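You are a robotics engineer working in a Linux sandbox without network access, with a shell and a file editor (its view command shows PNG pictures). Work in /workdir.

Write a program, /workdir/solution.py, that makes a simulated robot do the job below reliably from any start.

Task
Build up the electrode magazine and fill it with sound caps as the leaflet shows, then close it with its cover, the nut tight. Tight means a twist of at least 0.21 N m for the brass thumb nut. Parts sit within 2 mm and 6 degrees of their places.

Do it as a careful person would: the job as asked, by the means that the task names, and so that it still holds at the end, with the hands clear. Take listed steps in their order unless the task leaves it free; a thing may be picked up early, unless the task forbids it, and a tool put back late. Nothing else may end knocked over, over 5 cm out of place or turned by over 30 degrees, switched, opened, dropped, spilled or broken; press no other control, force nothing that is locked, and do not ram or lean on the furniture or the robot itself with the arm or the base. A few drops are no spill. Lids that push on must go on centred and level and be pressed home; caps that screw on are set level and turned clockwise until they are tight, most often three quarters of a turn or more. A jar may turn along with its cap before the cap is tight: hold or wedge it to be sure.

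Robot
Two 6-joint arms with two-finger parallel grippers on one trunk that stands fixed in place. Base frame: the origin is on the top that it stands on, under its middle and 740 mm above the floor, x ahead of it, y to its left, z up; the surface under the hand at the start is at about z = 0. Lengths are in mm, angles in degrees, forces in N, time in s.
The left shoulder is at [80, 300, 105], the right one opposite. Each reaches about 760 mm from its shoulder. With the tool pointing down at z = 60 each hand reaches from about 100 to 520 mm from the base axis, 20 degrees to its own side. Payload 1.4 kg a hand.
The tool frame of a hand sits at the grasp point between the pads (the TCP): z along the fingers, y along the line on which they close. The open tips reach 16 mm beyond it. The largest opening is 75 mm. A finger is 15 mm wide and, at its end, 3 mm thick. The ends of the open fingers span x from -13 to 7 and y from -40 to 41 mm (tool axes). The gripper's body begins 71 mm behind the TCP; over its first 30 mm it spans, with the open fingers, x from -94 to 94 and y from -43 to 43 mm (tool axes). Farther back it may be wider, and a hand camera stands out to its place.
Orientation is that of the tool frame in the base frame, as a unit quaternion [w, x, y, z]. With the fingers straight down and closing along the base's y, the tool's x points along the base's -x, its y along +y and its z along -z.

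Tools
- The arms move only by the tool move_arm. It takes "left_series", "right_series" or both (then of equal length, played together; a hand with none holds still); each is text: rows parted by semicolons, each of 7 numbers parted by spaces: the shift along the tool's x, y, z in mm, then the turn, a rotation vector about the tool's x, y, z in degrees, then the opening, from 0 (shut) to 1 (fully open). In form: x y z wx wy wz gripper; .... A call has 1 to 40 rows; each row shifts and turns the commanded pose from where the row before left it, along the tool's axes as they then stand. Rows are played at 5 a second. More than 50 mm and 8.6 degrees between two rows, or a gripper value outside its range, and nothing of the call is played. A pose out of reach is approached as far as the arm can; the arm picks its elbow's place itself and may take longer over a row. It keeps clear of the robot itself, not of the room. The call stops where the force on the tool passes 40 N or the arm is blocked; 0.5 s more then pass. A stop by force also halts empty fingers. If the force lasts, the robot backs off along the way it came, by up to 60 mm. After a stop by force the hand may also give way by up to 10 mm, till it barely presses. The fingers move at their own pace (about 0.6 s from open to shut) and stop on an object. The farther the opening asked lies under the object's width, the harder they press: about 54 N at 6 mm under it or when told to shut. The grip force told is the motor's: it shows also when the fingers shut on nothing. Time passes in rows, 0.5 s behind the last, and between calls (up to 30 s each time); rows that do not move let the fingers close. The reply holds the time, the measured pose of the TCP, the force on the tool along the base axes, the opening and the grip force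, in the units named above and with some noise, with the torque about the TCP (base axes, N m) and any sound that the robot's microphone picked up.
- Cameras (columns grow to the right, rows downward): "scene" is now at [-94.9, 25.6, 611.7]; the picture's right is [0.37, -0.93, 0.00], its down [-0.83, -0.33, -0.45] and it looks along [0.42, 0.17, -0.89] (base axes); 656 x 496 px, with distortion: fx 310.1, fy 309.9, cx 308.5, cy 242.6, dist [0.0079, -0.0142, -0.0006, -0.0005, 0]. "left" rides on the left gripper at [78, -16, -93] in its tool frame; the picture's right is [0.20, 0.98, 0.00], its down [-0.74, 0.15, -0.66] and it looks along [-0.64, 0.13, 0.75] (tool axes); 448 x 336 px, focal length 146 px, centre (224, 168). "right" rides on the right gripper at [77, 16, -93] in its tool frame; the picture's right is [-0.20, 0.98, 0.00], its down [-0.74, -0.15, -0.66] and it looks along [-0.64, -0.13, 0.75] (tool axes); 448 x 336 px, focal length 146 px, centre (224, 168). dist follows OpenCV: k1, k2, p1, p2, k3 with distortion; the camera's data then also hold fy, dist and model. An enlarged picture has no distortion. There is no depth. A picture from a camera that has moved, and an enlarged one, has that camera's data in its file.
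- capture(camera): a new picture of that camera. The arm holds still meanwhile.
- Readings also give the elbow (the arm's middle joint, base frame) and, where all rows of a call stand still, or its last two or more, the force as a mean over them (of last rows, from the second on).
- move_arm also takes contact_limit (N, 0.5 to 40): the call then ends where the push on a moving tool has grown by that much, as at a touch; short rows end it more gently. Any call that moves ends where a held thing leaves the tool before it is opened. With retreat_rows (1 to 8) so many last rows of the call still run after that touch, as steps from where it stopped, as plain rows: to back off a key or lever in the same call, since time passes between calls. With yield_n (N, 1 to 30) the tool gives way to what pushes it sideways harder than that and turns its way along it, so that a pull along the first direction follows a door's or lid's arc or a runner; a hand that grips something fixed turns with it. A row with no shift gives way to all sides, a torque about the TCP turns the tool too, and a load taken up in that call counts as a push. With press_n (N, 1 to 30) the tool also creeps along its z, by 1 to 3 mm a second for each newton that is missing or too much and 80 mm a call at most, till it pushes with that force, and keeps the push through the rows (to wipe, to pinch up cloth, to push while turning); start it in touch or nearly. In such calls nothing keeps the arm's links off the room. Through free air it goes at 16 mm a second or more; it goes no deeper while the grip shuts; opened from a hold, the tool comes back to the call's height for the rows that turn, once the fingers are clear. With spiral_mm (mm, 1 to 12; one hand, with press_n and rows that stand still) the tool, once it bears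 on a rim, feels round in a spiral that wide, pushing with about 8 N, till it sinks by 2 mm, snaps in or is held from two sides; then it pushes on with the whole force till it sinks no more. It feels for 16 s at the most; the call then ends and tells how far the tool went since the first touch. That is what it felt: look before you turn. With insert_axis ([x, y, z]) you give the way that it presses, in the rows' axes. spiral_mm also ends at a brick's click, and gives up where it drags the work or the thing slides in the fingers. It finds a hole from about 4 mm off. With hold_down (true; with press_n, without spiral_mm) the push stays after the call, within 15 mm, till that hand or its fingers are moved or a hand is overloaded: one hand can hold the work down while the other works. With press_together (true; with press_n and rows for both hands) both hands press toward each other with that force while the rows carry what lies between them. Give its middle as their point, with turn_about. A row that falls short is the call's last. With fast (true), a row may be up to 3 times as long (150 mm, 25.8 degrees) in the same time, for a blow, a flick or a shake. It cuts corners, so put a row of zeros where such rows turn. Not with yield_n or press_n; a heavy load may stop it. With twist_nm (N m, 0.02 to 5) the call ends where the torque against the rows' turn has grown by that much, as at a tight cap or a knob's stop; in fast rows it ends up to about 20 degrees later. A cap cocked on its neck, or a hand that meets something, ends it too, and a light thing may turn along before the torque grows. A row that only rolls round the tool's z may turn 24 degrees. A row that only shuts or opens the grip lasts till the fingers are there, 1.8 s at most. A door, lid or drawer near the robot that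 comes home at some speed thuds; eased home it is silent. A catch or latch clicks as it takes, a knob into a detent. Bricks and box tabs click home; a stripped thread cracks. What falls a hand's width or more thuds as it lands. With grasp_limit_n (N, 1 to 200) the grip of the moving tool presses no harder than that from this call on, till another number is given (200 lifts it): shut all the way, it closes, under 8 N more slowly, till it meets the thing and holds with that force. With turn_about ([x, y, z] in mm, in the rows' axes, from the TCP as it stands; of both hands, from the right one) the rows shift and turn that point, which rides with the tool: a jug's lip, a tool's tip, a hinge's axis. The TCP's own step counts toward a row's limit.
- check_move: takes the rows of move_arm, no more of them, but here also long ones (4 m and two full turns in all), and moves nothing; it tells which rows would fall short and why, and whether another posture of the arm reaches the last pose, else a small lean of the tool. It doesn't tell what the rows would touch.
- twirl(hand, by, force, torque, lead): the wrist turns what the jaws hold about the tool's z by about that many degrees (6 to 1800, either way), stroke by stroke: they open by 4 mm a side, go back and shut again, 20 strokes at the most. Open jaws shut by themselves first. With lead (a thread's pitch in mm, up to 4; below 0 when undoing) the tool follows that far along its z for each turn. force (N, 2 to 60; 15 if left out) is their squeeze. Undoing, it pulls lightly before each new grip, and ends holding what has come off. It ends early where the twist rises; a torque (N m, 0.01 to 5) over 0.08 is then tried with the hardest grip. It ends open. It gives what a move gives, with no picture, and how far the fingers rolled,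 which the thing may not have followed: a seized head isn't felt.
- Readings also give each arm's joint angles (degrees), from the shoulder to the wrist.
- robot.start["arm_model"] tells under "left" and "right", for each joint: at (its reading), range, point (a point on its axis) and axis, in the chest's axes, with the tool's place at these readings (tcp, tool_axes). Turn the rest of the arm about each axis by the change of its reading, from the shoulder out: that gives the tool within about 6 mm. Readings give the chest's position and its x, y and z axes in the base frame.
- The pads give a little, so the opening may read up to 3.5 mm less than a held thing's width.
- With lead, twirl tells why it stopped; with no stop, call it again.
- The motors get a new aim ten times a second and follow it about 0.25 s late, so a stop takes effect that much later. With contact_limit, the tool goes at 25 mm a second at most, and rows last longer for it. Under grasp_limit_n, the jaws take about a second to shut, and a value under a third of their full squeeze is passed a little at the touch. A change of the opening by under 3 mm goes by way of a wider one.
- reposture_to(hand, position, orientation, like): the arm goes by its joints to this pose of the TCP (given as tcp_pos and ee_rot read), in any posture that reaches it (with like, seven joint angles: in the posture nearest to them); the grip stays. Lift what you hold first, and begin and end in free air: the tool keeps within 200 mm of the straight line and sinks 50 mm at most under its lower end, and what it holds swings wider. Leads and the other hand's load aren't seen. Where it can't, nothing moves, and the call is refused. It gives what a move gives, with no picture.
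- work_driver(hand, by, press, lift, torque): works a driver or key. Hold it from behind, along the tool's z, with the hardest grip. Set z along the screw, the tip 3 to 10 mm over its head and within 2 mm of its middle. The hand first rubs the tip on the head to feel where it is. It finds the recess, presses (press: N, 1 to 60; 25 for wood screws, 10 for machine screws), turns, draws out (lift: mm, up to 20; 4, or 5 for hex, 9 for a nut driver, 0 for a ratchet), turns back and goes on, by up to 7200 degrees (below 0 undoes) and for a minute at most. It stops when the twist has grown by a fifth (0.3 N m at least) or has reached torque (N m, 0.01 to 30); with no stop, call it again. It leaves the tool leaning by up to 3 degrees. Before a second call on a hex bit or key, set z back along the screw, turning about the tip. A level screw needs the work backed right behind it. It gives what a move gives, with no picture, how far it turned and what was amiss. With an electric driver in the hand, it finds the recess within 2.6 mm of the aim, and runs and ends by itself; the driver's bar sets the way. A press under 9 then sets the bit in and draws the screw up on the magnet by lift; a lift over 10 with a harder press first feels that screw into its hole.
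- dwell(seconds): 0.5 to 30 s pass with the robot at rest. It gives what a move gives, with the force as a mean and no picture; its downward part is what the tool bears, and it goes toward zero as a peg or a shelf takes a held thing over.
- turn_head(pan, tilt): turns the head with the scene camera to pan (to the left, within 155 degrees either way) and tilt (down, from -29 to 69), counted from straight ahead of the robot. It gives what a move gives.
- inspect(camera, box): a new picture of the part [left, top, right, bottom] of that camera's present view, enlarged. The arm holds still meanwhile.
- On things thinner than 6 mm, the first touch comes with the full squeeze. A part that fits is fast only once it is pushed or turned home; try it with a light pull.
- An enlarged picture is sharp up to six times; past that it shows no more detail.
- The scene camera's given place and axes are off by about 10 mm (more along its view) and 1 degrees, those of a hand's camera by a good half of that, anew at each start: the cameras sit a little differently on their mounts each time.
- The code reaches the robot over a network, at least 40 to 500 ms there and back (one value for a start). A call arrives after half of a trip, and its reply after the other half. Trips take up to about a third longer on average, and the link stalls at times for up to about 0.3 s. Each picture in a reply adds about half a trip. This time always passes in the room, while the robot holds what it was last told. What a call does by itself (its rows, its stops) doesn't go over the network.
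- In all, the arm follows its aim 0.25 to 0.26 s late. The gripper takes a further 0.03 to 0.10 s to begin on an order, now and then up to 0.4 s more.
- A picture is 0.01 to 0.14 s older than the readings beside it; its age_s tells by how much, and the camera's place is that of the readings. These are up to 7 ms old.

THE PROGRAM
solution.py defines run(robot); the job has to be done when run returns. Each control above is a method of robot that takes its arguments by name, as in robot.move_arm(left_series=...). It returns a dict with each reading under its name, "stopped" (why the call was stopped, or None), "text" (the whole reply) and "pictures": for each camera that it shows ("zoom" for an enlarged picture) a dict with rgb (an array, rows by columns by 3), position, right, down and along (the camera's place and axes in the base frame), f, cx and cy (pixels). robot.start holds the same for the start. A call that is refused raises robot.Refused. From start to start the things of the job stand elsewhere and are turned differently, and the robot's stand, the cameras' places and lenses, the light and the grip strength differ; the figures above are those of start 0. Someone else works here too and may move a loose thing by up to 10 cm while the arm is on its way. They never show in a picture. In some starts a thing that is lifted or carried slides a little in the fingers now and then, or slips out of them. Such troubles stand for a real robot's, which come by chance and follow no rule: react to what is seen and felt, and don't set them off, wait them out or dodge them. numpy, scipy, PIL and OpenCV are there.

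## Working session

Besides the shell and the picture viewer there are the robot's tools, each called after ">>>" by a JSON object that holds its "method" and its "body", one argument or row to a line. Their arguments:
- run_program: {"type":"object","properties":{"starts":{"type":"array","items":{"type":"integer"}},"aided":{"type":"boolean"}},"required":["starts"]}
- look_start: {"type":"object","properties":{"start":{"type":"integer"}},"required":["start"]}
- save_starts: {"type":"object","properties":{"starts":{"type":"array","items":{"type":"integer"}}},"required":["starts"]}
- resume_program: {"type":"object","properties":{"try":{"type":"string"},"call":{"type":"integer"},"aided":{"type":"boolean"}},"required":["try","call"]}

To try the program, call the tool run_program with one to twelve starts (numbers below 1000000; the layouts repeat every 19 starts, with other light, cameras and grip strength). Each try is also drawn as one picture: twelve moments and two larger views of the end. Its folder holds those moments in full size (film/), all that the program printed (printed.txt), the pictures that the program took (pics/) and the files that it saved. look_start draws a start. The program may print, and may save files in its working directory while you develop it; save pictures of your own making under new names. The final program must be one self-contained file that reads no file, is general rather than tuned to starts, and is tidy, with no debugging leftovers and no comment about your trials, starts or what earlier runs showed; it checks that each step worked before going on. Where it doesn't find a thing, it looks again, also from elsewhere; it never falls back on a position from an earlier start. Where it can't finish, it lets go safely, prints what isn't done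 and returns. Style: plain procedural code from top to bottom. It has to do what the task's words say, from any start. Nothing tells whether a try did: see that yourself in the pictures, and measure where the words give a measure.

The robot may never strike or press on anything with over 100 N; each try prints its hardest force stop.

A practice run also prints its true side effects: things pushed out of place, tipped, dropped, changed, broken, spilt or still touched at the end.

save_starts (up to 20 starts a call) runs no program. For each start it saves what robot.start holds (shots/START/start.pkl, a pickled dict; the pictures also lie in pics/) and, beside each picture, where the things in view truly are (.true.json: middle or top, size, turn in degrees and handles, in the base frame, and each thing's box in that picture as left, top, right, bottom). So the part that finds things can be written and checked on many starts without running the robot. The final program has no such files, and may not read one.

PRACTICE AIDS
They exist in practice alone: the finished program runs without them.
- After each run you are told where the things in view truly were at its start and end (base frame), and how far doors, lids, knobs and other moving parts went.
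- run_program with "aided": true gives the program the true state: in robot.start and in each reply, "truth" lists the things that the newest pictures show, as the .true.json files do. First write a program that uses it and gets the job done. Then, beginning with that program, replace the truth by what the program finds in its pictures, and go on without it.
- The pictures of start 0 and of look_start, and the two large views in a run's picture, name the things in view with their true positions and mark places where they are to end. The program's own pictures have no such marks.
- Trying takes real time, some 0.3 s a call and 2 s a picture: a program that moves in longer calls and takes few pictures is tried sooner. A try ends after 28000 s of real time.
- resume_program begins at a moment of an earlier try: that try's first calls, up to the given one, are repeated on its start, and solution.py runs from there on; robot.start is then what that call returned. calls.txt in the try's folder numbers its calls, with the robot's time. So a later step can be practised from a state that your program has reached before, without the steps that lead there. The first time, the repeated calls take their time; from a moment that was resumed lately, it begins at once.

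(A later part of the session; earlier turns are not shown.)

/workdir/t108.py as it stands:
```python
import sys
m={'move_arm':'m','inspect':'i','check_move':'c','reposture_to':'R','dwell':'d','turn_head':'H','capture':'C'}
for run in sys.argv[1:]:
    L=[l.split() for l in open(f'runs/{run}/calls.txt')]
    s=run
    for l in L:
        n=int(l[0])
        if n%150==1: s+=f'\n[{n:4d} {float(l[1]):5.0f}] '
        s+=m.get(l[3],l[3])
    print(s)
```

>>> {"method": "run_program", "body": {
  "starts": [109,112,113,114,115,116,117,118,119,120,121,122]
}}

```text
start 109: the program ran to its end; ended at 1208 s after 819 calls; force stops 0; side effects: none; picture: runs/042_start109/film.png
truly, at the start (base frame, mm): black cap carrier middle [377.0, 326.0, 13.0], turned 53.0 degrees; red end stop middle [315.0, -133.0, 11.0], turned -12.0 degrees; domed copper cap middle [172.0, -169.0, 15.0], turned -143.0 degrees; domed copper cap middle [309.0, -207.0, 11.0], turned 154.0 degrees; pointed silver cap middle [142.0, 104.0, 12.0], turned 170.0 degrees; domed copper cap middle [285.0, -258.0, 11.0], turned 4.0 degrees; pointed silver cap middle [461.0, 178.0, 12.0], turned 75.0 degrees; pointed silver cap middle [239.0, 27.0, 12.0], turned -139.0 degrees; domed copper cap middle [267.0, -195.0, 11.0], turned 153.0 degrees; domed copper cap middle [12.0, -146.0, 11.0], turned -142.0 degrees; pointed silver cap middle [502.0, 94.0, 12.0], turned 32.0 degrees; domed copper cap middle [153.0, -13.0, 15.0], turned -58.0 degrees; clear magazine cover middle [672.0, 332.0, 8.0], turned -2.0 degrees; brass thumb nut middle [365.0, -45.0, 9.0], turned 11.0 degrees; blue cap tray middle [177.0, -71.0, 5.0], turned -135.0 degrees; burnt welding cap middle [245.0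, -37.0, 14.0], turned -135.0 degrees
truly, at the end (base frame, mm): black cap carrier middle [335.0, 103.0, 37.0], turned -136.0 degrees; red end stop middle [296.0, 144.0, 35.0], turned -3.0 degrees; domed copper cap middle [383.0, 136.0, 35.0], turned -72.0 degrees; domed copper cap middle [281.0, 83.0, 35.0], turned 169.0 degrees; pointed silver cap middle [357.0, 156.0, 36.0], turned -170.0 degrees; domed copper cap middle [394.0, 105.0, 35.0], turned 103.0 degrees; pointed silver cap middle [385.0, 74.0, 36.0], turned 47.0 degrees; pointed silver cap middle [300.0, 57.0, 36.0], turned -158.0 degrees; domed copper cap middle [330.0, 44.0, 35.0], turned 154.0 degrees; domed copper cap middle [325.0, 159.0, 35.0], turned 90.0 degrees; pointed silver cap middle [362.0, 50.0, 36.0], turned 12.0 degrees; domed copper cap middle [279.0, 116.0, 35.0], turned -30.0 degrees; clear magazine cover middle [336.0, 102.0, 57.0], turned -51.0 degrees; brass thumb nut middle [336.0, 103.0, 74.0], turned -163.0 degrees
The magazine is filled and closed; the nut took a twist of 0.38 N m.

start 112: the program ran to its end; ended at 1216 s after 880 calls; force stops 0; side effects: none; picture: runs/042_start112/film.png
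truly, at the start (base frame, mm): black cap carrier middle [520.0, 212.0, 13.0], turned -40.0 degrees; red end stop middle [304.0, -187.0, 11.0], turned -74.0 degrees; domed copper cap middle [131.0, 229.0, 11.0], turned 24.0 degrees; domed copper cap middle [199.0, 156.0, 11.0], turned -130.0 degrees; pointed silver cap middle [214.0, -67.0, 16.0], turned 27.0 degrees; domed copper cap middle [410.0, -36.0, 11.0], turned -157.0 degrees; pointed silver cap middle [178.0, 120.0, 12.0], turned -164.0 degrees; pointed silver cap middle [224.0, -129.0, 16.0], turned 136.0 degrees; domed copper cap middle [311.0, -26.0, 8.0], turned 145.0 degrees; domed copper cap middle [382.0, -81.0, 11.0], turned 177.0 degrees; pointed silver cap middle [247.0, -235.0, 12.0], turned 62.0 degrees; domed copper cap middle [136.0, -25.0, 15.0], turned 176.0 degrees; clear magazine cover middle [688.0, 326.0, 8.0], turned 75.0 degrees; brass thumb nut middle [452.0, 9.0, 9.0], turned -35.0 degrees; blue cap tray middle [177.0, -71.0, 5.0], turned -135.0 degrees; burnt welding cap middle [245.0, -37.0, 14.0], turned -135.0 degrees
truly, at the end (base frame, mm): black cap carrier middle [335.0, 103.0, 37.0], turned -136.0 degrees; red end stop middle [295.0, 144.0, 35.0], turned -19.0 degrees; domed copper cap middle [279.0, 116.0, 35.0], turned -72.0 degrees; domed copper cap middle [382.0, 137.0, 35.0], turned -45.0 degrees; pointed silver cap middle [300.0, 57.0, 36.0], turned 100.0 degrees; domed copper cap middle [331.0, 45.0, 35.0], turned -158.0 degrees; pointed silver cap middle [356.0, 157.0, 36.0], turned -148.0 degrees; pointed silver cap middle [362.0, 51.0, 36.0], turned 165.0 degrees; domed copper cap middle [281.0, 83.0, 35.0], turned -164.0 degrees; domed copper cap middle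 [393.0, 106.0, 35.0], turned -163.0 degrees; pointed silver cap middle [386.0, 74.0, 36.0], turned 102.0 degrees; domed copper cap middle [324.0, 159.0, 35.0], turned -121.0 degrees; clear magazine cover middle [336.0, 103.0, 57.0], turned 104.0 degrees; brass thumb nut middle [336.0, 103.0, 74.0], turned -62.0 degrees
The magazine is filled and closed; the nut took a twist of 0.44 N m.

start 113: the program ran to its end; ended at 1251 s after 858 calls; force stops 0; side effects: none; picture: runs/042_start113/film.png
truly, at the start (base frame, mm): black cap carrier middle [415.0, 375.0, 13.0], turned -13.0 degrees; red end stop middle [178.0, 18.0, 15.0], turned -173.0 degrees; domed copper cap middle [277.0, 83.0, 11.0], turned -12.0 degrees; domed copper cap middle [327.0, -32.0, 15.0], turned 38.0 degrees; pointed silver cap middle [92.0, 58.0, 12.0], turned -180.0 degrees; domed copper cap middle [120.0, 1.0, 15.0], turned -20.0 degrees; pointed silver cap middle [343.0, 14.0, 12.0], turned -66.0 degrees; pointed silver cap middle [383.0, -99.0, 12.0], turned 155.0 degrees; domed copper cap middle [444.0, -1.0, 11.0], turned -26.0 degrees; domed copper cap middle [169.0, -93.0, 15.0], turned -26.0 degrees; pointed silver cap middle [316.0, -130.0, 12.0], turned -148.0 degrees; domed copper cap middle [460.0, -78.0, 11.0], turned 54.0 degrees; clear magazine cover middle [621.0, 233.0, 8.0], turned -29.0 degrees; brass thumb nut middle [476.0, 30.0, 9.0], turned 44.0 degrees; leaflet middle [587.0, -227.0, 133.0], turned -152.0 degrees; burnt welding cap middle [280.0, -2.0, 14.0], turned -135.0 degrees
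truly, at the end (base frame, mm): black cap carrier middle [371.0, 138.0, 37.0], turned -135.0 degrees; red end stop middle [330.0, 179.0, 35.0], turned -138.0 degrees; domed copper cap middle [367.0, 80.0, 35.0], turned -103.0 degrees; domed copper cap middle [429.0, 142.0, 35.0], turned 0.0 degrees; pointed silver cap middle [336.0, 92.0, 36.0], turned 176.0 degrees; domed copper cap middle [417.0, 173.0, 35.0], turned 93.0 degrees; pointed silver cap middle [421.0, 110.0, 36.0], turned 70.0 degrees; pointed silver cap middle [398.0, 87.0, 36.0], turned 151.0 degrees; domed copper cap middle [316.0, 118.0, 35.0], turned 66.0 degrees; domed copper cap middle [359.0, 195.0, 35.0], turned 16.0 degrees; pointed silver cap middle [391.0, 192.0, 36.0], turned -114.0 degrees; domed copper cap middle [314.0, 150.0, 35.0], turned 89.0 degrees; clear magazine cover middle [371.0, 138.0, 57.0], turned -53.0 degrees; brass thumb nut middle [371.0, 138.0, 74.0], turned 28.0 degrees
The magazine is filled and closed; the nut took a twist of 0.43 N m.

start 114: the program ran to its end; ended at 1709 s after 939 calls; force stops 0; side effects: none; picture: runs/042_start114/film.png
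truly, at the start (base frame, mm): black cap carrier middle [268.0, 371.0, 13.0], turned 29.0 degrees; red end stop middle [271.0, 10.0, 11.0], turned -103.0 degrees; domed copper cap middle [287.0, -188.0, 11.0], turned 123.0 degrees; domed copper cap middle [107.0, 170.0, 11.0], turned -62.0 degrees; pointed silver cap middle [177.0, -177.0, 16.0], turned -168.0 degrees; domed copper cap middle [408.0, -144.0, 11.0], turned 32.0 degrees; pointed silver cap middle [417.0, -4.0, 12.0], turned -117.0 degrees; pointed silver cap middle [363.0, 258.0, 12.0], turned -144.0 degrees; domed copper cap middle [429.0, -94.0, 11.0], turned 9.0 degrees; domed copper cap middle [173.0, -89.0, 15.0], turned -11.0 degrees; pointed silver cap middle [494.0, 117.0, 12.0], turned -76.0 degrees; domed copper cap middle [166.0, 108.0, 11.0], turned -133.0 degrees; clear magazine cover middle [456.0, 516.0, 8.0], turned 175.0 degrees; brass thumb nut middle [579.0, 62.0, 9.0], turned -82.0 degrees; leaflet middle [601.0, -249.0, 133.0], turned -149.0 degrees; burnt welding cap middle [245.0, -37.0, 14.0], turned -135.0 degrees
truly, at the end (base frame, mm): black cap carrier middle [336.0, 103.0, 37.0], turned -136.0 degrees; red end stop middle [295.0, 144.0, 35.0], turned -179.0 degrees; domed copper cap middle [279.0, 116.0, 35.0], turned 158.0 degrees; domed copper cap middle [324.0, 159.0, 35.0], turned -58.0 degrees; pointed silver cap middle [357.0, 156.0, 36.0], turned -112.0 degrees; domed copper cap middle [393.0, 105.0, 35.0], turned 55.0 degrees; pointed silver cap middle [362.0, 51.0, 36.0], turned -107.0 degrees; pointed silver cap middle [300.0, 57.0, 36.0], turned 129.0 degrees; domed copper cap middle [383.0, 136.0, 35.0], turned 25.0 degrees; domed copper cap middle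 [331.0, 45.0, 35.0], turned -23.0 degrees; pointed silver cap middle [386.0, 73.0, 36.0], turned -112.0 degrees; domed copper cap middle [281.0, 83.0, 35.0], turned -125.0 degrees; clear magazine cover middle [336.0, 102.0, 57.0], turned 146.0 degrees; brass thumb nut middle [336.0, 103.0, 74.0], turned -98.0 degrees
The magazine is filled and closed; the nut took a twist of 0.45 N m.

start 115: the program ran to its end; ended at 1401 s after 836 calls; force stops 0; side effects: none; picture: runs/042_start115/film.png
truly, at the start (base frame, mm): black cap carrier middle [241.0, 49.0, 13.0], turned -177.0 degrees; red end stop middle [394.0, -143.0, 11.0], turned -99.0 degrees; domed copper cap middle [117.0, -147.0, 11.0], turned 77.0 degrees; domed copper cap middle [474.0, -221.0, 11.0], turned -20.0 degrees; pointed silver cap middle [207.0, -603.0, 12.0], turned 123.0 degrees; domed copper cap middle [344.0, -595.0, 11.0], turned -139.0 degrees; pointed silver cap middle [299.0, -588.0, 12.0], turned -36.0 degrees; domed copper cap middle [436.0, -306.0, 11.0], turned -40.0 degrees; domed copper cap middle [425.0, -208.0, 11.0], turned 25.0 degrees; pointed silver cap middle [184.0, -303.0, 8.0], turned -168.0 degrees; domed copper cap middle [413.0, -258.0, 11.0], turned 64.0 degrees; clear magazine cover middle [317.0, 264.0, 8.0], turned 127.0 degrees; brass thumb nut middle [150.0, -258.0, 9.0], turned -6.0 degrees; burnt welding cap middle [299.0, -353.0, 14.0], turned -90.0 degrees; blue cap tray middle [275.0, -425.0, 5.0], turned -90.0 degrees; burnt welding cap middle [251.0, -449.0, 14.0], turned -90.0 degrees
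truly, at the end (base frame, mm): black cap carrier middle [265.0, -190.0, 37.0], turned -90.0 degrees; red end stop middle [207.0, -190.0, 35.0], turned -89.0 degrees; domed copper cap middle [303.0, -233.0, 35.0], turned 73.0 degrees; domed copper cap middle [241.0, -243.0, 35.0], turned -30.0 degrees; pointed silver cap middle [240.0, -138.0, 36.0], turned -144.0 degrees; domed copper cap middle [216.0, -221.0, 35.0], turned -101.0 degrees; pointed silver cap middle [320.0, -206.0, 36.0], turned 43.0 degrees; pointed silver cap middle [320.0, -173.0, 36.0], turned 14.0 degrees; domed copper cap middle [216.0, -159.0, 35.0], turned 6.0 degrees; domed copper cap middle [303.0, -146.0, 35.0], turned 52.0 degrees; pointed silver cap middle [273.0, -247.0, 36.0], turned -55.0 degrees; domed copper cap middle [273.0, -132.0, 35.0], turned 102.0 degrees; clear magazine cover middle [265.0, -190.0, 57.0], turned 10.0 degrees; brass thumb nut middle [265.0, -190.0, 74.0], turned 149.0 degrees
The magazine is filled and closed; the nut took a twist of 0.40 N m.

start 116: the program ran to its end; ended at 1231 s after 858 calls; force stops 0; side effects: none; picture: runs/042_start116/film.png
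truly, at the start (base frame, mm): black cap carrier middle [179.0, -5.0, 13.0], turned 3.0 degrees; red end stop middle [161.0, -404.0, 11.0], turned 19.0 degrees; domed copper cap middle [470.0, -399.0, 11.0], turned 119.0 degrees; domed copper cap middle [472.0, -356.0, 11.0], turned 43.0 degrees; pointed silver cap middle [198.0, -126.0, 12.0], turned 23.0 degrees; domed copper cap middle [391.0, -492.0, 15.0], turned -163.0 degrees; pointed silver cap middle [385.0, -629.0, 12.0], turned -157.0 degrees; pointed silver cap middle [460.0, -573.0, 12.0], turned 136.0 degrees; domed copper cap middle [510.0, -457.0, 11.0], turned -29.0 degrees; domed copper cap middle [281.0, -647.0, 11.0], turned 76.0 degrees; pointed silver cap middle [449.0, -206.0, 12.0], turned 125.0 degrees; domed copper cap middle [334.0, -460.0, 15.0], turned 141.0 degrees; clear magazine cover middle [269.0, 183.0, 8.0], turned 169.0 degrees; brass thumb nut middle [393.0, -93.0, 9.0], turned -34.0 degrees; burnt welding cap middle [301.0, -499.0, 14.0], turned -90.0 degrees; blue cap tray middle [325.0, -475.0, 5.0], turned -90.0 degrees
truly, at the end (base frame, mm): black cap carrier middle [315.0, -240.0, 37.0], turned -91.0 degrees; red end stop middle [257.0, -240.0, 35.0], turned 104.0 degrees; domed copper cap middle [267.0, -209.0, 35.0], turned 49.0 degrees; domed copper cap middle [291.0, -293.0, 35.0], turned -59.0 degrees; pointed silver cap middle [323.0, -298.0, 36.0], turned 32.0 degrees; domed copper cap middle [353.0, -197.0, 35.0], turned -53.0 degrees; pointed silver cap middle [371.0, -257.0, 36.0], turned -96.0 degrees; pointed silver cap middle [292.0, -188.0, 36.0], turned 170.0 degrees; domed copper cap middle [324.0, -183.0, 35.0], turned -40.0 degrees; domed copper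 cap middle [266.0, -271.0, 35.0], turned 89.0 degrees; pointed silver cap middle [371.0, -225.0, 36.0], turned 74.0 degrees; domed copper cap middle [353.0, -284.0, 35.0], turned 165.0 degrees; clear magazine cover middle [315.0, -240.0, 57.0], turned 118.0 degrees; brass thumb nut middle [315.0, -240.0, 74.0], turned 140.0 degrees
The magazine is filled and closed; the nut took a twist of 0.42 N m.

start 117: the program ran to its end; ended at 1075 s after 802 calls; force stops 0; side effects: none; picture: runs/042_start117/film.png
truly, at the start (base frame, mm): black cap carrier middle [228.0, 52.0, 13.0], turned -48.0 degrees; red end stop middle [118.0, -160.0, 11.0], turned 106.0 degrees; domed copper cap middle [64.0, -123.0, 11.0], turned -147.0 degrees; domed copper cap middle [412.0, -266.0, 11.0], turned 1.0 degrees; pointed silver cap middle [305.0, -526.0, 16.0], turned 3.0 degrees; domed copper cap middle [211.0, -400.0, 15.0], turned -163.0 degrees; pointed silver cap middle [191.0, -442.0, 16.0], turned -100.0 degrees; pointed silver cap middle [418.0, -188.0, 12.0], turned -141.0 degrees; domed copper cap middle [426.0, -327.0, 11.0], turned 87.0 degrees; domed copper cap middle [223.0, -586.0, 11.0], turned -2.0 degrees; pointed silver cap middle [463.0, -513.0, 12.0], turned 127.0 degrees; domed copper cap middle [165.0, -303.0, 11.0], turned 0.0 degrees; clear magazine cover middle [339.0, 268.0, 8.0], turned 160.0 degrees; brass thumb nut middle [474.0, -241.0, 9.0], turned -148.0 degrees; burnt welding cap middle [255.0, -465.0, 14.0], turned -89.0 degrees; blue cap tray middle [279.0, -441.0, 5.0], turned -89.0 degrees
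truly, at the end (base frame, mm): black cap carrier middle [265.0, -190.0, 37.0], turned -91.0 degrees; red end stop middle [207.0, -189.0, 35.0], turned 93.0 degrees; domed copper cap middle [217.0, -158.0, 35.0], turned -159.0 degrees; domed copper cap middle [302.0, -235.0, 35.0], turned 8.0 degrees; pointed silver cap middle [321.0, -176.0, 36.0], turned 116.0 degrees; domed copper cap middle [275.0, -133.0, 35.0], turned -179.0 degrees; pointed silver cap middle [320.0, -208.0, 36.0], turned -89.0 degrees; pointed silver cap middle [272.0, -248.0, 36.0], turned -143.0 degrees; domed copper cap middle [304.0, -148.0, 35.0], turned 120.0 degrees; domed copper cap middle [216.0, -221.0, 35.0], turned 66.0 degrees; pointed silver cap middle [242.0, -137.0, 36.0], turned -162.0 degrees; domed copper cap middle [240.0, -243.0, 35.0], turned -59.0 degrees; clear magazine cover middle [265.0, -190.0, 57.0], turned 67.0 degrees; brass thumb nut middle [265.0, -190.0, 74.0], turned 69.0 degrees
The magazine is filled and closed; the nut took a twist of 0.41 N m.

start 118: the program ran to its end; ended at 1169 s after 894 calls; force stops 0; side effects: none; picture: runs/042_start118/film.png
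truly, at the start (base frame, mm): black cap carrier middle [154.0, -177.0, 13.0], turned -53.0 degrees; red end stop middle [543.0, -406.0, 15.0], turned 6.0 degrees; domed copper cap middle [768.0, -151.0, 11.0], turned -89.0 degrees; domed copper cap middle [512.0, -109.0, 11.0], turned -30.0 degrees; pointed silver cap middle [652.0, -79.0, 12.0], turned 70.0 degrees; domed copper cap middle [546.0, -301.0, 15.0], turned -41.0 degrees; pointed silver cap middle [680.0, -453.0, 12.0], turned -17.0 degrees; pointed silver cap middle [527.0, -483.0, 12.0], turned 65.0 degrees; domed copper cap middle [235.0, -273.0, 11.0], turned -167.0 degrees; domed copper cap middle [277.0, -210.0, 11.0], turned 57.0 degrees; pointed silver cap middle [280.0, -264.0, 12.0], turned 85.0 degrees; domed copper cap middle [325.0, -322.0, 11.0], turned 98.0 degrees; clear magazine cover middle [271.0, 182.0, 8.0], turned 140.0 degrees; brass thumb nut middle [547.0, -29.0, 9.0], turned 165.0 degrees; vacuum flask middle [375.0, 530.0, 127.0], turned -45.0 degrees; leaflet middle [654.0, 219.0, 133.0], turned -45.0 degrees
truly, at the end (base frame, mm): black cap carrier middle [392.0, -159.0, 37.0], turned -45.0 degrees; red end stop middle [351.0, -200.0, 35.0], turned -7.0 degrees; domed copper cap middle [450.0, -163.0, 35.0], turned -124.0 degrees; domed copper cap middle [335.0, -172.0, 35.0], turned -65.0 degrees; pointed silver cap middle [338.0, -139.0, 36.0], turned 26.0 degrees; domed copper cap middle [388.0, -101.0, 35.0], turned -45.0 degrees; pointed silver cap middle [443.0, -131.0, 36.0], turned -57.0 degrees; pointed silver cap middle [420.0, -109.0, 36.0], turned 114.0 degrees; domed copper cap middle [412.0, -214.0, 35.0], turned 161.0 degrees; domed copper cap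 middle [380.0, -216.0, 35.0], turned 29.0 degrees; pointed silver cap middle [438.0, -194.0, 36.0], turned 89.0 degrees; domed copper cap middle [358.0, -113.0, 35.0], turned 132.0 degrees; clear magazine cover middle [393.0, -159.0, 57.0], turned 89.0 degrees; brass thumb nut middle [392.0, -159.0, 74.0], turned 23.0 degrees
The magazine is filled and closed; the nut took a twist of 0.43 N m.

start 119: the program ran to its end; ended at 1028 s after 780 calls; force stops 0; side effects: none; picture: runs/042_start119/film.png
truly, at the start (base frame, mm): black cap carrier middle [168.0, -23.0, 13.0], turned -68.0 degrees; red end stop middle [488.0, -274.0, 11.0], turned 164.0 degrees; domed copper cap middle [183.0, -209.0, 11.0], turned 11.0 degrees; pointed silver cap middle [248.0, -398.0, 16.0], turned 45.0 degrees; domed copper cap middle [326.0, -550.0, 15.0], turned -127.0 degrees; pointed silver cap middle [445.0, -434.0, 12.0], turned -175.0 degrees; pointed silver cap middle [184.0, -658.0, 12.0], turned -83.0 degrees; domed copper cap middle [483.0, -376.0, 11.0], turned 154.0 degrees; domed copper cap middle [256.0, -470.0, 15.0], turned -128.0 degrees; pointed silver cap middle [429.0, -319.0, 12.0], turned 89.0 degrees; domed copper cap middle [504.0, -133.0, 11.0], turned 85.0 degrees; clear magazine cover middle [292.0, 218.0, 8.0], turned 11.0 degrees; brass thumb nut middle [471.0, 9.0, 9.0], turned 52.0 degrees; burnt welding cap middle [284.0, -507.0, 14.0], turned -82.0 degrees; blue cap tray middle [305.0, -479.0, 5.0], turned -82.0 degrees; burnt welding cap middle [319.0, -405.0, 14.0], turned -82.0 degrees
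truly, at the end (base frame, mm): black cap carrier middle [315.0, -240.0, 37.0], turned -90.0 degrees; red end stop middle [257.0, -240.0, 35.0], turned 125.0 degrees; domed copper cap middle [324.0, -183.0, 35.0], turned -177.0 degrees; domed copper cap middle [290.0, -293.0, 35.0], turned 10.0 degrees; pointed silver cap middle [323.0, -298.0, 36.0], turned 124.0 degrees; domed copper cap middle [353.0, -197.0, 35.0], turned -73.0 degrees; pointed silver cap middle [370.0, -257.0, 36.0], turned -170.0 degrees; pointed silver cap middle [370.0, -224.0, 36.0], turned -26.0 degrees; domed copper cap middle [266.0, -208.0, 35.0], turned 116.0 degrees; domed copper cap middle [352.0, -284.0, 35.0], turned -83.0 degrees; pointed silver cap middle [291.0, -188.0, 36.0], turned 122.0 degrees; domed copper cap middle [266.0, -271.0, 35.0], turned -65.0 degrees; clear magazine cover middle [315.0, -240.0, 57.0], turned -41.0 degrees; brass thumb nut middle [315.0, -240.0, 74.0], turned 1.0 degrees
The magazine is filled and closed; the nut took a twist of 0.41 N m.

start 120: the program ran to its end; ended at 1213 s after 848 calls; force stops 0; side effects: none; picture: runs/042_start120/film.png
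truly, at the start (base frame, mm): black cap carrier middle [154.0, -169.0, 13.0], turned -7.0 degrees; red end stop middle [684.0, -238.0, 11.0], turned -23.0 degrees; domed copper cap middle [614.0, -107.0, 11.0], turned 96.0 degrees; domed copper cap middle [315.0, -336.0, 11.0], turned 150.0 degrees; pointed silver cap middle [484.0, -88.0, 12.0], turned 84.0 degrees; domed copper cap middle [425.0, -421.0, 11.0], turned -10.0 degrees; pointed silver cap middle [384.0, -304.0, 12.0], turned 6.0 degrees; pointed silver cap middle [538.0, -323.0, 16.0], turned 126.0 degrees; domed copper cap middle [650.0, -161.0, 11.0], turned 110.0 degrees; domed copper cap middle [511.0, -383.0, 15.0], turned -25.0 degrees; pointed silver cap middle [668.0, -346.0, 16.0], turned 16.0 degrees; domed copper cap middle [473.0, -40.0, 11.0], turned -106.0 degrees; clear magazine cover middle [142.0, 145.0, 8.0], turned -107.0 degrees; brass thumb nut middle [564.0, -66.0, 9.0], turned 159.0 degrees; burnt welding cap middle [532.0, -250.0, 14.0], turned -45.0 degrees; blue cap tray middle [566.0, -318.0, 5.0], turned -45.0 degrees
truly, at the end (base frame, mm): black cap carrier middle [392.0, -159.0, 37.0], turned -45.0 degrees; red end stop middle [351.0, -200.0, 35.0], turned -71.0 degrees; domed copper cap middle [388.0, -101.0, 35.0], turned 107.0 degrees; domed copper cap middle [413.0, -213.0, 35.0], turned 172.0 degrees; pointed silver cap middle [419.0, -108.0, 36.0], turned 72.0 degrees; domed copper cap middle [335.0, -172.0, 35.0], turned -6.0 degrees; pointed silver cap middle [337.0, -140.0, 36.0], turned 6.0 degrees; pointed silver cap middle [438.0, -194.0, 36.0], turned -171.0 degrees; domed copper cap middle [380.0, -216.0, 35.0], turned 97.0 degrees; domed copper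 cap middle [357.0, -113.0, 35.0], turned -35.0 degrees; pointed silver cap middle [443.0, -131.0, 36.0], turned 61.0 degrees; domed copper cap middle [450.0, -163.0, 35.0], turned -107.0 degrees; clear magazine cover middle [392.0, -159.0, 57.0], turned -156.0 degrees; brass thumb nut middle [392.0, -159.0, 74.0], turned 145.0 degrees; white spatter guard middle [-297.0, 424.0, 8.0], turned -45.0 degrees
The magazine is filled and closed; the nut took a twist of 0.39 N m.

start 121: the program ran to its end; ended at 1423 s after 1125 calls; force stops 0; side effects: none; picture: runs/042_start121/film.png
truly, at the start (base frame, mm): black cap carrier middle [113.0, 148.0, 13.0], turned -132.0 degrees; red end stop middle [555.0, -108.0, 11.0], turned 39.0 degrees; domed copper cap middle [266.0, -342.0, 11.0], turned -19.0 degrees; domed copper cap middle [498.0, -92.0, 11.0], turned 132.0 degrees; pointed silver cap middle [646.0, -167.0, 12.0], turned -129.0 degrees; domed copper cap middle [707.0, -422.0, 11.0], turned -85.0 degrees; pointed silver cap middle [457.0, -266.0, 12.0], turned 30.0 degrees; pointed silver cap middle [287.0, -65.0, 12.0], turned -29.0 degrees; domed copper cap middle [231.0, -148.0, 11.0], turned 153.0 degrees; domed copper cap middle [536.0, -382.0, 15.0], turned 49.0 degrees; pointed silver cap middle [623.0, -349.0, 16.0], turned -13.0 degrees; domed copper cap middle [363.0, -300.0, 11.0], turned 100.0 degrees; clear magazine cover middle [360.0, 109.0, 8.0], turned 4.0 degrees; brass thumb nut middle [520.0, -5.0, 9.0], turned -154.0 degrees; burnt welding cap middle [532.0, -250.0, 14.0], turned -45.0 degrees; blue cap tray middle [566.0, -318.0, 5.0], turned -45.0 degrees
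truly, at the end (base frame, mm): black cap carrier middle [392.0, -159.0, 37.0], turned -45.0 degrees; red end stop middle [351.0, -200.0, 35.0], turned 43.0 degrees; domed copper cap middle [413.0, -213.0, 35.0], turned 35.0 degrees; domed copper cap middle [357.0, -113.0, 35.0], turned 148.0 degrees; pointed silver cap middle [420.0, -108.0, 36.0], turned -133.0 degrees; domed copper cap middle [335.0, -172.0, 35.0], turned 3.0 degrees; pointed silver cap middle [442.0, -131.0, 36.0], turned 17.0 degrees; pointed silver cap middle [338.0, -139.0, 36.0], turned -31.0 degrees; domed copper cap middle [388.0, -101.0, 35.0], turned 173.0 degrees; pointed silver cap middle [439.0, -194.0, 36.0], turned 5.0 degrees; domed copper cap middle [380.0, -216.0, 35.0], turned 74.0 degrees; clear magazine cover middle [392.0, -159.0, 57.0], turned -35.0 degrees; brass thumb nut middle [392.0, -159.0, 74.0], turned 175.0 degrees
The magazine is filled and closed; the nut took a twist of 0.38 N m.

start 122: the program ran to its end; ended at 1310 s after 869 calls; force stops 0; side effects: none; picture: runs/042_start122/film.png
truly, at the start (base frame, mm): black cap carrier middle [195.0, 8.0, 13.0], turned 4.0 degrees; red end stop middle [439.0, -196.0, 11.0], turned -4.0 degrees; domed copper cap middle [474.0, -193.0, 11.0], turned 94.0 degrees; pointed silver cap middle [396.0, -452.0, 16.0], turned -118.0 degrees; domed copper cap middle [499.0, -248.0, 11.0], turned 114.0 degrees; pointed silver cap middle [159.0, -558.0, 12.0], turned -112.0 degrees; pointed silver cap middle [314.0, -117.0, 12.0], turned 62.0 degrees; domed copper cap middle [155.0, -453.0, 11.0], turned 80.0 degrees; domed copper cap middle [210.0, -277.0, 11.0], turned -121.0 degrees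; pointed silver cap middle [458.0, -362.0, 8.0], turned -54.0 degrees; domed copper cap middle [363.0, -556.0, 15.0], turned -130.0 degrees; clear magazine cover middle [452.0, 173.0, 8.0], turned -18.0 degrees; brass thumb nut middle [507.0, -107.0, 9.0], turned -65.0 degrees; burnt welding cap middle [356.0, -416.0, 14.0], turned -86.0 degrees; blue cap tray middle [337.0, -489.0, 5.0], turned -86.0 degrees; burnt welding cap middle [314.0, -515.0, 14.0], turned -86.0 degrees
truly, at the end (base frame, mm): black cap carrier middle [314.0, -240.0, 37.0], turned -89.0 degrees; red end stop middle [257.0, -240.0, 35.0], turned 7.0 degrees; domed copper cap middle [266.0, -209.0, 35.0], turned -30.0 degrees; domed copper cap middle [353.0, -196.0, 35.0], turned 105.0 degrees; pointed silver cap middle [290.0, -188.0, 36.0], turned -63.0 degrees; domed copper cap middle [291.0, -293.0, 35.0], turned -2.0 degrees; pointed silver cap middle [370.0, -223.0, 36.0], turned -31.0 degrees; pointed silver cap middle [323.0, -297.0, 36.0], turned -25.0 degrees; domed copper cap middle [353.0, -284.0, 35.0], turned 168.0 degrees; domed copper cap middle [323.0, -182.0, 35.0], turned -70.0 degrees; pointed silver cap middle [370.0, -256.0, 36.0], turned 144.0 degrees; domed copper cap middle [266.0, -271.0, 35.0], turned -72.0 degrees; clear magazine cover middle [315.0, -240.0, 57.0], turned -68.0 degrees; brass thumb nut middle [315.0, -240.0, 74.0], turned -92.0 degrees
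The magazine is filled and closed; the nut took a twist of 0.41 N m.
```

```bash
cd /workdir && cmp solution.py runs/042_start121/solution.py && echo same; python t108.py 042_start109 042_start11[2-9] 042_start12[0-2] 2>/dev/null || python t108.py $(cd runs; ls -d 042_*)
```

```text
same
042_start109
[   1     1] RmRmHiiiiiiiiiiHiiiiiiiiiiHiiiHiHiHiiiiiiiiiiiHiHiiiiiiHiHiiicmiicmicmicmicmicmiRcmimimimmimmicmiimimmmiimmimmmmiimmiRcmimimimmmmmimmicmiimiimmimmiRcm
[ 151   190] imimimmmmimmicmiimimmiimmmimmiRcmimimimimmicmiimimmmmmmmmimmmimmiRcmimimimmmmimmicmiimimmmmmmmmiimmmimmiRcmimimimmmmmimmicmiimimmiimmmimmimcmiicmicmic
[ 301   371] micmicmiRcmimimimmmimmicmiimimmmmimmmmimmmimmiRcmimimimmmimmicmiimimiimmmimmimmRcmimimimmmimmicmiimiimmimmiRcmimimimimmicmiimiimmmimmiRcmimimimmmimmic
[ 451   563] miimimmmmmmmmimmiimmmimmiRcmimimimmmmmimmicmiimimmmmimimmiRcmimimimmmmimmicmiimimmimimiimmiRcmimimimmmmimmicmiimiimmmiimmmmmmmmmmmmiimiimRmimmmmmmmmmm
[ 601   768] mmmmiimRmimmmmmmmmmmmmmmmmmmmiimRmimmmmmmmmmmmmmmiimRmimmmmmmmmmmmmmmmmiimRmimmmmmmmmmmmmmmmmmmiimRmimmmmmmmmmmmmmmmmmiimRmimmmmmmmmmmmmmmiimRmimmmmmm
[ 751  1073] mmmmmmmmmmiimRmimmmmmmmmmmmmmmmmmiimRmimmmmmmmmmmRmimmmmddmddmddiimmm
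042_start109
[   1     1] RmRmHiiiiiiiiiiHiiiiiiiiiiHiiiHiHiHiiiiiiiiiiiHiHiiiiiiHiHiiicmiicmicmicmicmicmiRcmimimimmimmicmiimimmmiimmimmmmiimmiRcmimimimmmmmimmicmiimiimmimmiRcm
[ 151   190] imimimmmmimmicmiimimmiimmmimmiRcmimimimimmicmiimimmmmmmmmimmmimmiRcmimimimmmmimmicmiimimmmmmmmmiimmmimmiRcmimimimmmmmimmicmiimimmiimmmimmimcmiicmicmic
[ 301   371] micmicmiRcmimimimmmimmicmiimimmmmimmmmimmmimmiRcmimimimmmimmicmiimimiimmmimmimmRcmimimimmmimmicmiimiimmimmiRcmimimimimmicmiimiimmmimmiRcmimimimmmimmic
[ 451   563] miimimmmmmmmmimmiimmmimmiRcmimimimmmmmimmicmiimimmmmimimmiRcmimimimmmmimmicmiimimmimimiimmiRcmimimimmmmimmicmiimiimmmiimmmmmmmmmmmmiimiimRmimmmmmmmmmm
[ 601   768] mmmmiimRmimmmmmmmmmmmmmmmmmmmiimRmimmmmmmmmmmmmmmiimRmimmmmmmmmmmmmmmmmiimRmimmmmmmmmmmmmmmmmmmiimRmimmmmmmmmmmmmmmmmmiimRmimmmmmmmmmmmmmmiimRmimmmmmm
[ 751  1073] mmmmmmmmmmiimRmimmmmmmmmmmmmmmmmmiimRmimmmmmmmmmmRmimmmmddmddmddiimmm
042_start112
[   1     1] RmRmHiiiiiiiiiiHiiiiiiiiiiHiiHiiiiiiiiiiiiiiiiiHiHiiiiiHiHicmiicmicmicmicmicmiRcmimimimimmicmiimimmimmimmiimmiRcmimimimmmmimmmmimmicmiimiimmimmiRcmimm
[ 151   183] cmiicmicmicmicmicmiRcmimimimmimmicmimmmmmmmmRcmiRcmiRcmimimimmmmimmicmimmmmmmRcmimimimmmimmicmiimimmmmmmmmiimmmimmiRcmimimimmmimmicmiimiimimmiRcmimimi
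[ 301   385] mmmimmicmiimimmimmmmimimmiRcmimimimmmimmicmiimimmimmmimmiRcmimimimmmimmicmiimimmmmmmmmiimmmimmiRcmimimimmmimmicmiimimmimmmimmiRcmimimimmmimmicmiimiimm
[ 451   537] mimmiRcmimimimmimmicmiimimmimimmiRcmimimimmmimmicmiimimmmmmmmmiimmmimmiRcmimimimmmimmmmimmicmiimimmimimmiRcmimimimmmimmicmimmmmmmRcmimimimmmimmicmiimi
[ 601   696] mmimmimiimmiRcmimimimmmmimmicmimmmmmmRcmimimimmmmimmicmiimimmimmimmmiimmmmmmmmmmmmiimiimRmimmmmmmmmmmmmiimRmimmmmmmmmmmmmmmmmmiimRmimmmmmmmmmmmmiimRmi
[ 751   942] mmmmmmmmmmmmiimRmimmmmmmmmmmmmmiimRmimmmmmmmmmmmmiimRmimmmmmmmmmmmmmiimRmimmmmmmmmmmmmmmmiimRmimmmmmmmmmmmmmRmimmddmddmddmddiimmmm
042_start113
[   1     1] RmRmHiiiiiiiiiiHiiiiiiiiiiHiiHiiiiHiiHiiiiiHiHiiiiiiiiiiiHiHicmiicmicmicmicmicmiRcmimimimmmmmimmicmiimiimmmimmmiimmiRcmimimimimmicmiimimmmmimmmimmiRcm
[ 151   196] imimimmmmimmicmiimimmmmiimmmimmiRcmimimimmimmicmiimimmiimimmiRcmimimimimmicmiimimmmmiimmmimmiRcmimimimimmicmiimimmmmiimmmimmiRcmimimimmmmimmicmiimimmi
[ 301   371] immimmiRcmidimmmHiiiiiiiiiiHiiiiiiiiiiHiHiiiiHiHiiiiiiHiHiiiiiiiiiiiiiRcmimimimmmimmicmiimimmmmiimmmimmiRcmimimimmmmimmicmiimimmimmmimmiRcmimimimmmimm
[ 451   560] icmiimimmimmimmiRcmimimimmmmmimmimmicmimmmmmmRcmimimimmmimmicmiimimmmmmmmmimmmmmmmmiimmmimmiRcmimimimmmimmicmiimiimmmimmiRcmimimimimmicmiimiimimiimmiR
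[ 601   738] cmimimimimmmimmicmiimimmmmmmmmiimmmiimmmmmmmmmmmmiimiimRmimmmmmmmmmmmmmiimRmimmmmmmmmmmmmmiimRmimmmmmmmmmmmmmiimRmimmmmmmmmmmmmmiimRmimmmmmmmmmmmmmiim
[ 751  1023] RmimmmmmmmmmmmmmmmiimRmimmmmmmmmmmmmmiimRmimmmmmmmmmmmmmiimRmimmmmmmmmmmmmmiimRmimmmmmmmmRmimmmddmddmddiimmm
042_start114
[   1     1] RmRmHiiiiiiiiiiHiiiiiiiiiiHiiiHiHiHiiiiiiiiiiiHiHiiiiiiiHiHiicmiicmicmicmicmicmiRcmidimmHiiiiiiiiiiHiiiiiiiiiiHiiiHiHiHiiiiiiiiiiiiiHiHiiiiiiiiRcmimim
[ 151   263] imimmicmRmHiiiiiiiiiiHiiiiiiiiiiHiiiHiHiHiiiiiHiHiiiiiiiiiiiiiiiiRcmimimimmmimmicmiimimmmmiimmimmiimmiRcmimimimmmimmicmiimimmimimmiRcmimimimmmimmicmii
[ 301   513] mimmmmmmmmimmmimmiRcmimimimimmmmimmicmiimimmmmmmiimimmiRcmimimimmmmmimmicmiimimmimmimmmimmiRcmimimimmmimmicmiimimmiimmmimmiRcmimimimmmmimmicmiimiimmmi
[ 451   739] mmiRcmimimimmmimmicmiimimmmmimmmimmiRcmimimimmmimmicmiimimmimmimmmimmiRcmimimimmmmmimmicmiimimmmmmmimmmimmiRcmimimimimmicmiimimmimmmimmiRcmimimimmmmim
[ 601   971] micmiimimmmmiimmmimmiRcmimimimmmmmimmicmiimimmimimiimmiRcmimimimmmmmimmicmimmmmmmRcmimimimimmicmiimimmmmiimmmiimmmmmmmmmmmmiimiimRmimmmmmmmmmmmmmmiimR
[ 751  1243] mimmmmmmmmmmmmiimRmimmmmmmmmmmmmmmmmmmiimRmimmmmmmmmmmmmiimRmimmmmmmmmmmmmmmiimRmimmmmmmmmmmmmiimRmimmmmmmmmmmmmmmmmiimRmimmmmmmmmmmmmiimRmimmmmmmmmmm
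[ 901  1628] mmmmmmmRmimmmmmmmddmddmddmddmddmddiimmm
042_start115
[   1     1] RmRmHiiiiiiiiiiHiiiiiiiiiiHiiHiiiiiiiiHiiHiiiiiHiHiHiHiHiiHiHiHiHicmiicmicmicmicmicmiRcmimimimimmicmiimimmmmmmmmimimmiimmiRcmimimimmmmimmicmiimiimimmi
[ 151   223] RcmimimimmmimmicmiimimmiimmmimmiRcmimimimmmmmimmicmiimiimmmimmiRcmimimimimmicmiimimmmmmmiimmmimmiRcmimimimmmimmimmicmiimimmmmmmmimmimmmimmiRcmimimimmm
[ 301   417] immicmiimimmmmimmmimmiRcmimimimmmimmicmiimimmiimmmimmimcmmiicmicmicmicmicmiRcmimimimmmimmicmimmmmmmmmRcmimimimimmicmiimiimmmimmiRcmimimimmmimmicmiimim
[ 451   649] mmmimmmimmiRcmimimimimmicmiimimmiimimmiRcmimimimmmmmimmicmiimimmmmimmimmmimmimRcmimimimmmimmicmiimimmmmmmmmimmimiimmimmRcRcRcmimRmmiRmimmmmimmicmimmmm
[ 601   874] mmRcmimimimmmimmicmiimimmmmmmiimmiimmmmmmmmmmmmiimiimRmimmmmmmmmmmmmiimRmimmmmmmmmmmmmiimRmimmmmmmmmmmmmiimRmimmmmmmmmmmmmiimRmimmmmmmmmmmmmiimRmimmmm
[ 751  1202] mmmmmmmmiimRmimmmmmmmmmmmmiimRmimmmmmmmmmmmmiimRmimmmmmmmmmmmmmRmimmddmddmddmddiimmmm
042_start116
[   1     1] RmRmHiiiiiiiiiiHiiiiiiiiiiiHiHiiiHiHiiiiiiiiiHiHiiiHiHiHiHiiiiicmiicmiccccmicmicmicmiRcmimimimmmmmmmimmicmiimiimmmimmiimmiRcmimimimmmmmimmicmiimimmmmi
[ 151   192] mimmiRcmimimimmmimmicmiimimmmmmmimmmimmiRcmimimimimmicmiimimmiimmmimmiRcmimimimmmimmicmiimimmimmmimmiRcmidimmHiiiiiiiiiiHiiiiiiiiiiHiHiiiiHiHiiiiiiiii
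[ 301   362] iiiiiiiiHiHiHiRcmimimimmmmmimmicmimmmmmmRcmimimimmimmicmiimimmiimmmimmiRcmimimimmimmicmiimimmmiimmmimmiRcmimimimmmmmimmicmiimiimimmiRcmimimimmmmmimmic
[ 451   544] miimimiimmmimmiRcmimimimmmimmicmiimimmmmmmmmimmimimmiRcmimimimmimmicmiimimmmmiimmmimmiRcmimimimmmmmmmimmmmmmmimmicmiimimmmmmmimmimmiRcmimimimmmmmimmic
[ 601   721] miimimmimimiimmiRcmimimimmmmmimmicmiimimmmmiimmiimmmmmmmmmmmmiimiimRmimmmmmmmmmmmmmiimRmimmmmmmmmmmmmmmmiimRmimmmmmmmmmmmmmmiimRmimmmmmmmmmmmmmiimRmim
[ 751   997] mmmmmmmmmmmiimRmimmmmmmmmmmmmmiimRmimmmmmmmmmmmmiimRmimmmmmmmmmmmmmiimRmimmmmmmmmmmmmmRmimmddmddmddmddiimmmm
042_start117
[   1     1] RmRmHiiiiiiiiiiHiiiiiiiiiiHiiHiiiiiiiiiiiiHiHiiiiiiiiiiiHicmiicmicmicmicmicmiRcmidimmiiiiiiiiiiHiiiiiiiiiiHiiHiiiiiiiiiiiiiiHiHiiiiiiiHiHiiRcmimimimmm
[ 151   178] mmimmicmiimimmimimiimmiRcmimimimmmimmicmiimiimmimmiRcmimimimmmimmicmiimimmmmiimmimmiRcmimimimmmimmicmiimiimmmimmiRcmimimimmmimmicmiimiimmimmiRcmimimim
[ 301   320] mmimmicmiimiimimmiRcmimimimmmimmicmiimimmmmimmimmimmiRcmimimimmimmicmiimimmimmmimmiRcmimimimmmimmicmiimimmmmiimmmimmiRcmimimimimmicmiimimmimmmimmiRcmi
[ 451   471] mimimimmicmiimiimmmimmiRcmimimimmmimmicmiimimmimmmimmimcmmiicmicmicmicmicmiRcmimimimmmimmicmiimimmiimmimiimmimmRcmimimimmimmicmiimimmmmmmiimiimmmmmmmm
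[ 601   666] mmmmiimiimRmimmmmmmmmmmmmmiimRmimmmmmmmmmmmmmmmiimRmimmmmmmmmmmmmmiimRmimmmmmmmmmmmmmiimRmimmmmmmmmmmmmmiimRmimmmmmmmmmmmmmiimRmimmmmmmmmmmmmmiimRmimm
[ 751   974] mmmmmmmmmmmiimRmimmmmmmmmmmmmmmRmimmmddmddmddiimRmmm
042_start118
[   1     1] RmRmHiiiiiiiiiiHiiiiiiiiiiiHiHiicmiicmicmicmicmicmiRcmimimimmmimmicmiimimmmmmmimmmimmmmiimmiRcmimimimmimmicmiimimmiimimmiRcmimimimmmimmicmiimimmiimmmi
[ 151   168] mmiRcmimimimimmicmiimimmimmmimmiRcmimimimmmmmimmicmiimimmiimimmiRcmimimimmmimmicmiimimmiimmmimmiRcmimimimmmmimmicmiimimmiimmmimmiRcmimimimmmimmmmmiRcm
[ 301   322] imimimimimmicmimmmmmmRcmimimimmmimmicmiimimmmmmmmmiimmmimmiRcmimimimmmimmicmiimimmimmmimmiRcmimimimmmimmicmimmmmmmRcmimimimmmmmimmicmiimiimmimmiRcmimi
[ 451   480] mimmmmimmicmiimimmmmiimmmimmiRcmimimimmmmmimmicmimmmmmmRcmimimimmmimmicmiimimmmmmmmmimmmimcmiimimmimmmimmiRcmimimimmmimmmimmicmiimiimmmimiimmiRcmimimi
[ 601   640] mmimmicmimmmmmmRcmimimimmimmicmiimimmmmimmmiimmmmmmmmmmmmiimiimRmimmmmmmmmmmmmmmmiimRmimmmmmmmmmmmmiimRmimmmmmmmmmmmmmmiimRmimmmmmmmmmmmmmmmmmmmiimRmi
[ 751   902] mmmmmmmmmmmmmmmiimRmimmmmmmmmmmmmmmiimRmimmmmmmmmmmmmiimRmimmmmmmmmmmmmiimRmimmmmmmmmmmmmiimRmimmmmmmmmmmmRmimmmmmmmmmddmddmddmddmddmddmddiimRmm
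042_start119
[   1     1] RmRmHiiiiiiiiiiHiiiiiiiiiiiHiHiiiiHiiiHiHiHiiiHiiHiHiiHiiiiiHiHiHicmiicmiccccmicmicmicmiRcmimimimmmimmicmiimimmimimmiimmiRcmimimimmimmicmiimimmmmiimim
[ 151   176] miRcmimimimmmimmicmiimimmiimimmiRcmimimimmimmicmiimiimmmimmiRcmimimimmmimmicmiimimmiimmmimmiRcmimimimmmimmicmiimimmimmmimmiRcmimimimmmimmicmiimiimmmim
[ 301   328] micmiiiiiiiiiRcmimiRmRmRmRmRmRmmRmRmRmRmRmmmmmmimRmicmiimiimmmimmiRcmimimimmmimmicmiimimmmmiimmimmiRcmimimimmmmmimmicmiimimmiimmmimmiRcmimimimmimmimmi
[ 451   478] cmiimiimmmimmiRcmimimimmmmmimmicmiimiimimmiRcmimimimimmicmiimimmiimimiimmiRcmimimimmmmmimmimmicmiimimmmmiimiimmmmmmmmmmmmiimiimRmimmmmmmmmmmmmiimRmimm
[ 601   678] mmmmmmmmmmiimRmimmmmmmmmmmmmiimRmimmmmmmmmmmmmiimRmimmmmmmmmmmmmiimRmimmmmmmmmmmmmiimRmimmmmmmmmmmmmiimRmimmmmmmmmmmmmmiimRmimmmmmmmmmmmmRmimmmddmddmd
[ 751   994] dmddmddmddmddmddmddiimmm
042_start120
[   1     1] RmRmHiiiiiiiiiiHiiiiiiiiiiiHiHiiiiiHiiiHiiHiHiHiHiHiiHiiHiHiHiiicmiicmicmicmicmicmiRcmimimimmmmimmicmiimiimmmimmmmiimmiRcmimimimmmimmicmimmmmmmRcmimim
[ 151   198] imimmicmiimimmmmiimmmimmiRcmimimimmmmmimmicmiimimmiimmmimmiRcmimimimmmimmicmiimimmiimimmiRcmimimimmmmimimmicmiimimmmmmmiimmimmiRcmimimimimmicmiimimmii
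[ 301   361] mmmimmiRcmimimimmmimmicmiimimmiimmmimmiRcmimimimmmimmicmiimimmmmmmmmimmmmmmmmimmmmmmimmimmiRcmimimimmmmmimmmmimmicmiimimmmmmmmmimmmmiimmmimmiRcmimimim
[ 451   535] mimmicmiimiimmmimmiRcmimimimmmimmicmiimimmimmmimmiRcmimimimmmmmimmicmiimimmmmiimmimmiRcmimimimimmicmiimiimmimiimmiRcmimimimmmimmicmimmmmmmRcmimimimimm
[ 601   710] icmiimimmiimmmiimmmmmmmmmmmmiimiimRmimmmmmmmmmmmmmmmiimRmimmmmmmmmmmmmmmmmiimRmimmmmmmmmmmmmmmiimRmimmmmmmmmmmmmmmmiimRmimmmmmmmmmmmmmmmmiimRmimmmmmmm
[ 751  1014] mmmmmmiimRmimmmmmmmmmmmmmmmmmiimRmimmmmmmmmmmmmmmmiimRmimmmmmmmmmmmmmmmRmimmmmmmmddmddmddmddiimmmm
042_start121
[   1     1] RmRmHiiiiiiiiiiHiiiiiiiiiiHiiHiiiiHiiiiiiiHiHiHiiHiHiHiHiHiHiiHiHiHicmiicmicmicmicmicmiRcmimimimmmmmimmicmiicmimmmmmmmiiiiiiiiiiHiiiiiiiiiiiHiHiiiHiii
[ 151   182] iiiiiHiHiiHiiiiiHiHiiHiHiHiRcmimimimmmimmicmiimimmiimmimmmiimmiRcmimimimimmicmiimiimimmiRcmimimimmimmicmiimiimmmimmiRcmimimimmmimmicmiimimmimmmimmiRcm
[ 301   333] imimimmmimmicmiimimmmmimmmmimmmimmiRcmimimimmmmmimmicmiimiimmmimmiRcmimimimmmmmimmicmiimimmimmmimmiRcmimimimmmmmmmimmmmmmimmicmimmmmmmRcmimimimmmimmic
[ 451   495] miimimmmmimmimmmimmiRcmimimimmmimmicmiimimmiimmmimmiRcmimimimmimmmimmicmimmmmmmRcmimimimmmimmicmiimimmmmimmmimmiRcmimimimmmmmimmicmiimiimimmicmiicmiii
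[ 601   644] icmiiicmiiiicmiiiicmiicmiiicmicmiiiimcmiicmicmicmicmicmicmiiiicmiiiiiiiiiicmicmiiiiiiicmiiicmimiiiiiiiiiiHiiiiiiiiiiHiHiRcmimimimmimmicmimmmmmmRcmimim
[ 751   819] immmimmicmiimiimmmimmiRcmimimimmmmimmicmiimimmimimiimmiRcmimimimmmmimmicmimmmmmmRcmimimimimmicmiimimmmmmmimmmmmmmmimmmiimmmmmmmmmmmmiimiimRmimmmmmmmmm
[ 901  1007] mmmiimRmimmmmmmmmmmmmiimRmimmmmmmmmmmmmiimRmimmmmmmmmmmmmiimRmimmmmmmmmmmmmiimRmimmmmmmmmmmmmiimRmimmmmmmmmmmmmiimRmimmmmmmmmmmmmiimRmimmmmmmmmmmmmiim
[1051  1316] RmimmmmmmRmimmddmddmddmddmddmddmddmddmddmddmddmddiimRmimmmmRmimmddmddiimmmm
042_start122
[   1     1] RmRmHiiiiiiiiiiHiiiiiiiiiiHiiHiiiiiiiiHiHiiiiiiiiHiHiiiiiiicmiicmiccmicmicmicmiRcmimimimmmimmicmiimiimimiimmiRcmimimimmmmimmicmiimiimimmiRcmimimimmmim
[ 151   186] micmiimimmiimmimmiRcmimimimmmmimmicmiimimmmmmmiimmmimmiRcmimimimmmimmicmiimimmimmmmimmmimmiRcmimimimmmimmicmiimimmmmmmimmmimmiRcmimimimmmimmicmiimimmm
[ 301   368] mmmiimimmiRcmimimimmmimmicmiimiimmmimmiRcmimimimmimmicmimmmmmmRcmimimimimmicmimmmmmmRcmimimimmmmmimmicmiimimmmmmmiimmmimmiRcmimimimimmicmiimimmmmmmmmi
[ 451   560] immimmiRcmiRcmimimimmmimmicmiimimmmmmmiimmmimmiRcmimimimmimmicmiimimmimmmimmimcmmiicmicmicmicmicmiRcmimimimimmicmimmmmmRcmimimimmmimmicmiimimmmmiimimi
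[ 601   767] immiRcmimimimmmimmicmiimimmimmimmiimmmmmmmmmmmmiimiimRmimmmmmmmmmmmmiimRmimmmmmmmmmmmmiimRmimmmmmmmmmmmmmmiimRmimmmmmmmmmmmmmmiimRmimmmmmmmmmmmmmmiimR
[ 751  1072] mimmmmmmmmmmmmmmiimRmimmmmmmmmmmmmmmiimRmimmmmmmmmmmmmmmiimRmimmmmmmmmmmmmmmiimRmimmmmmmmRmimmmmddmddmddmddmddmddiimmmm
```

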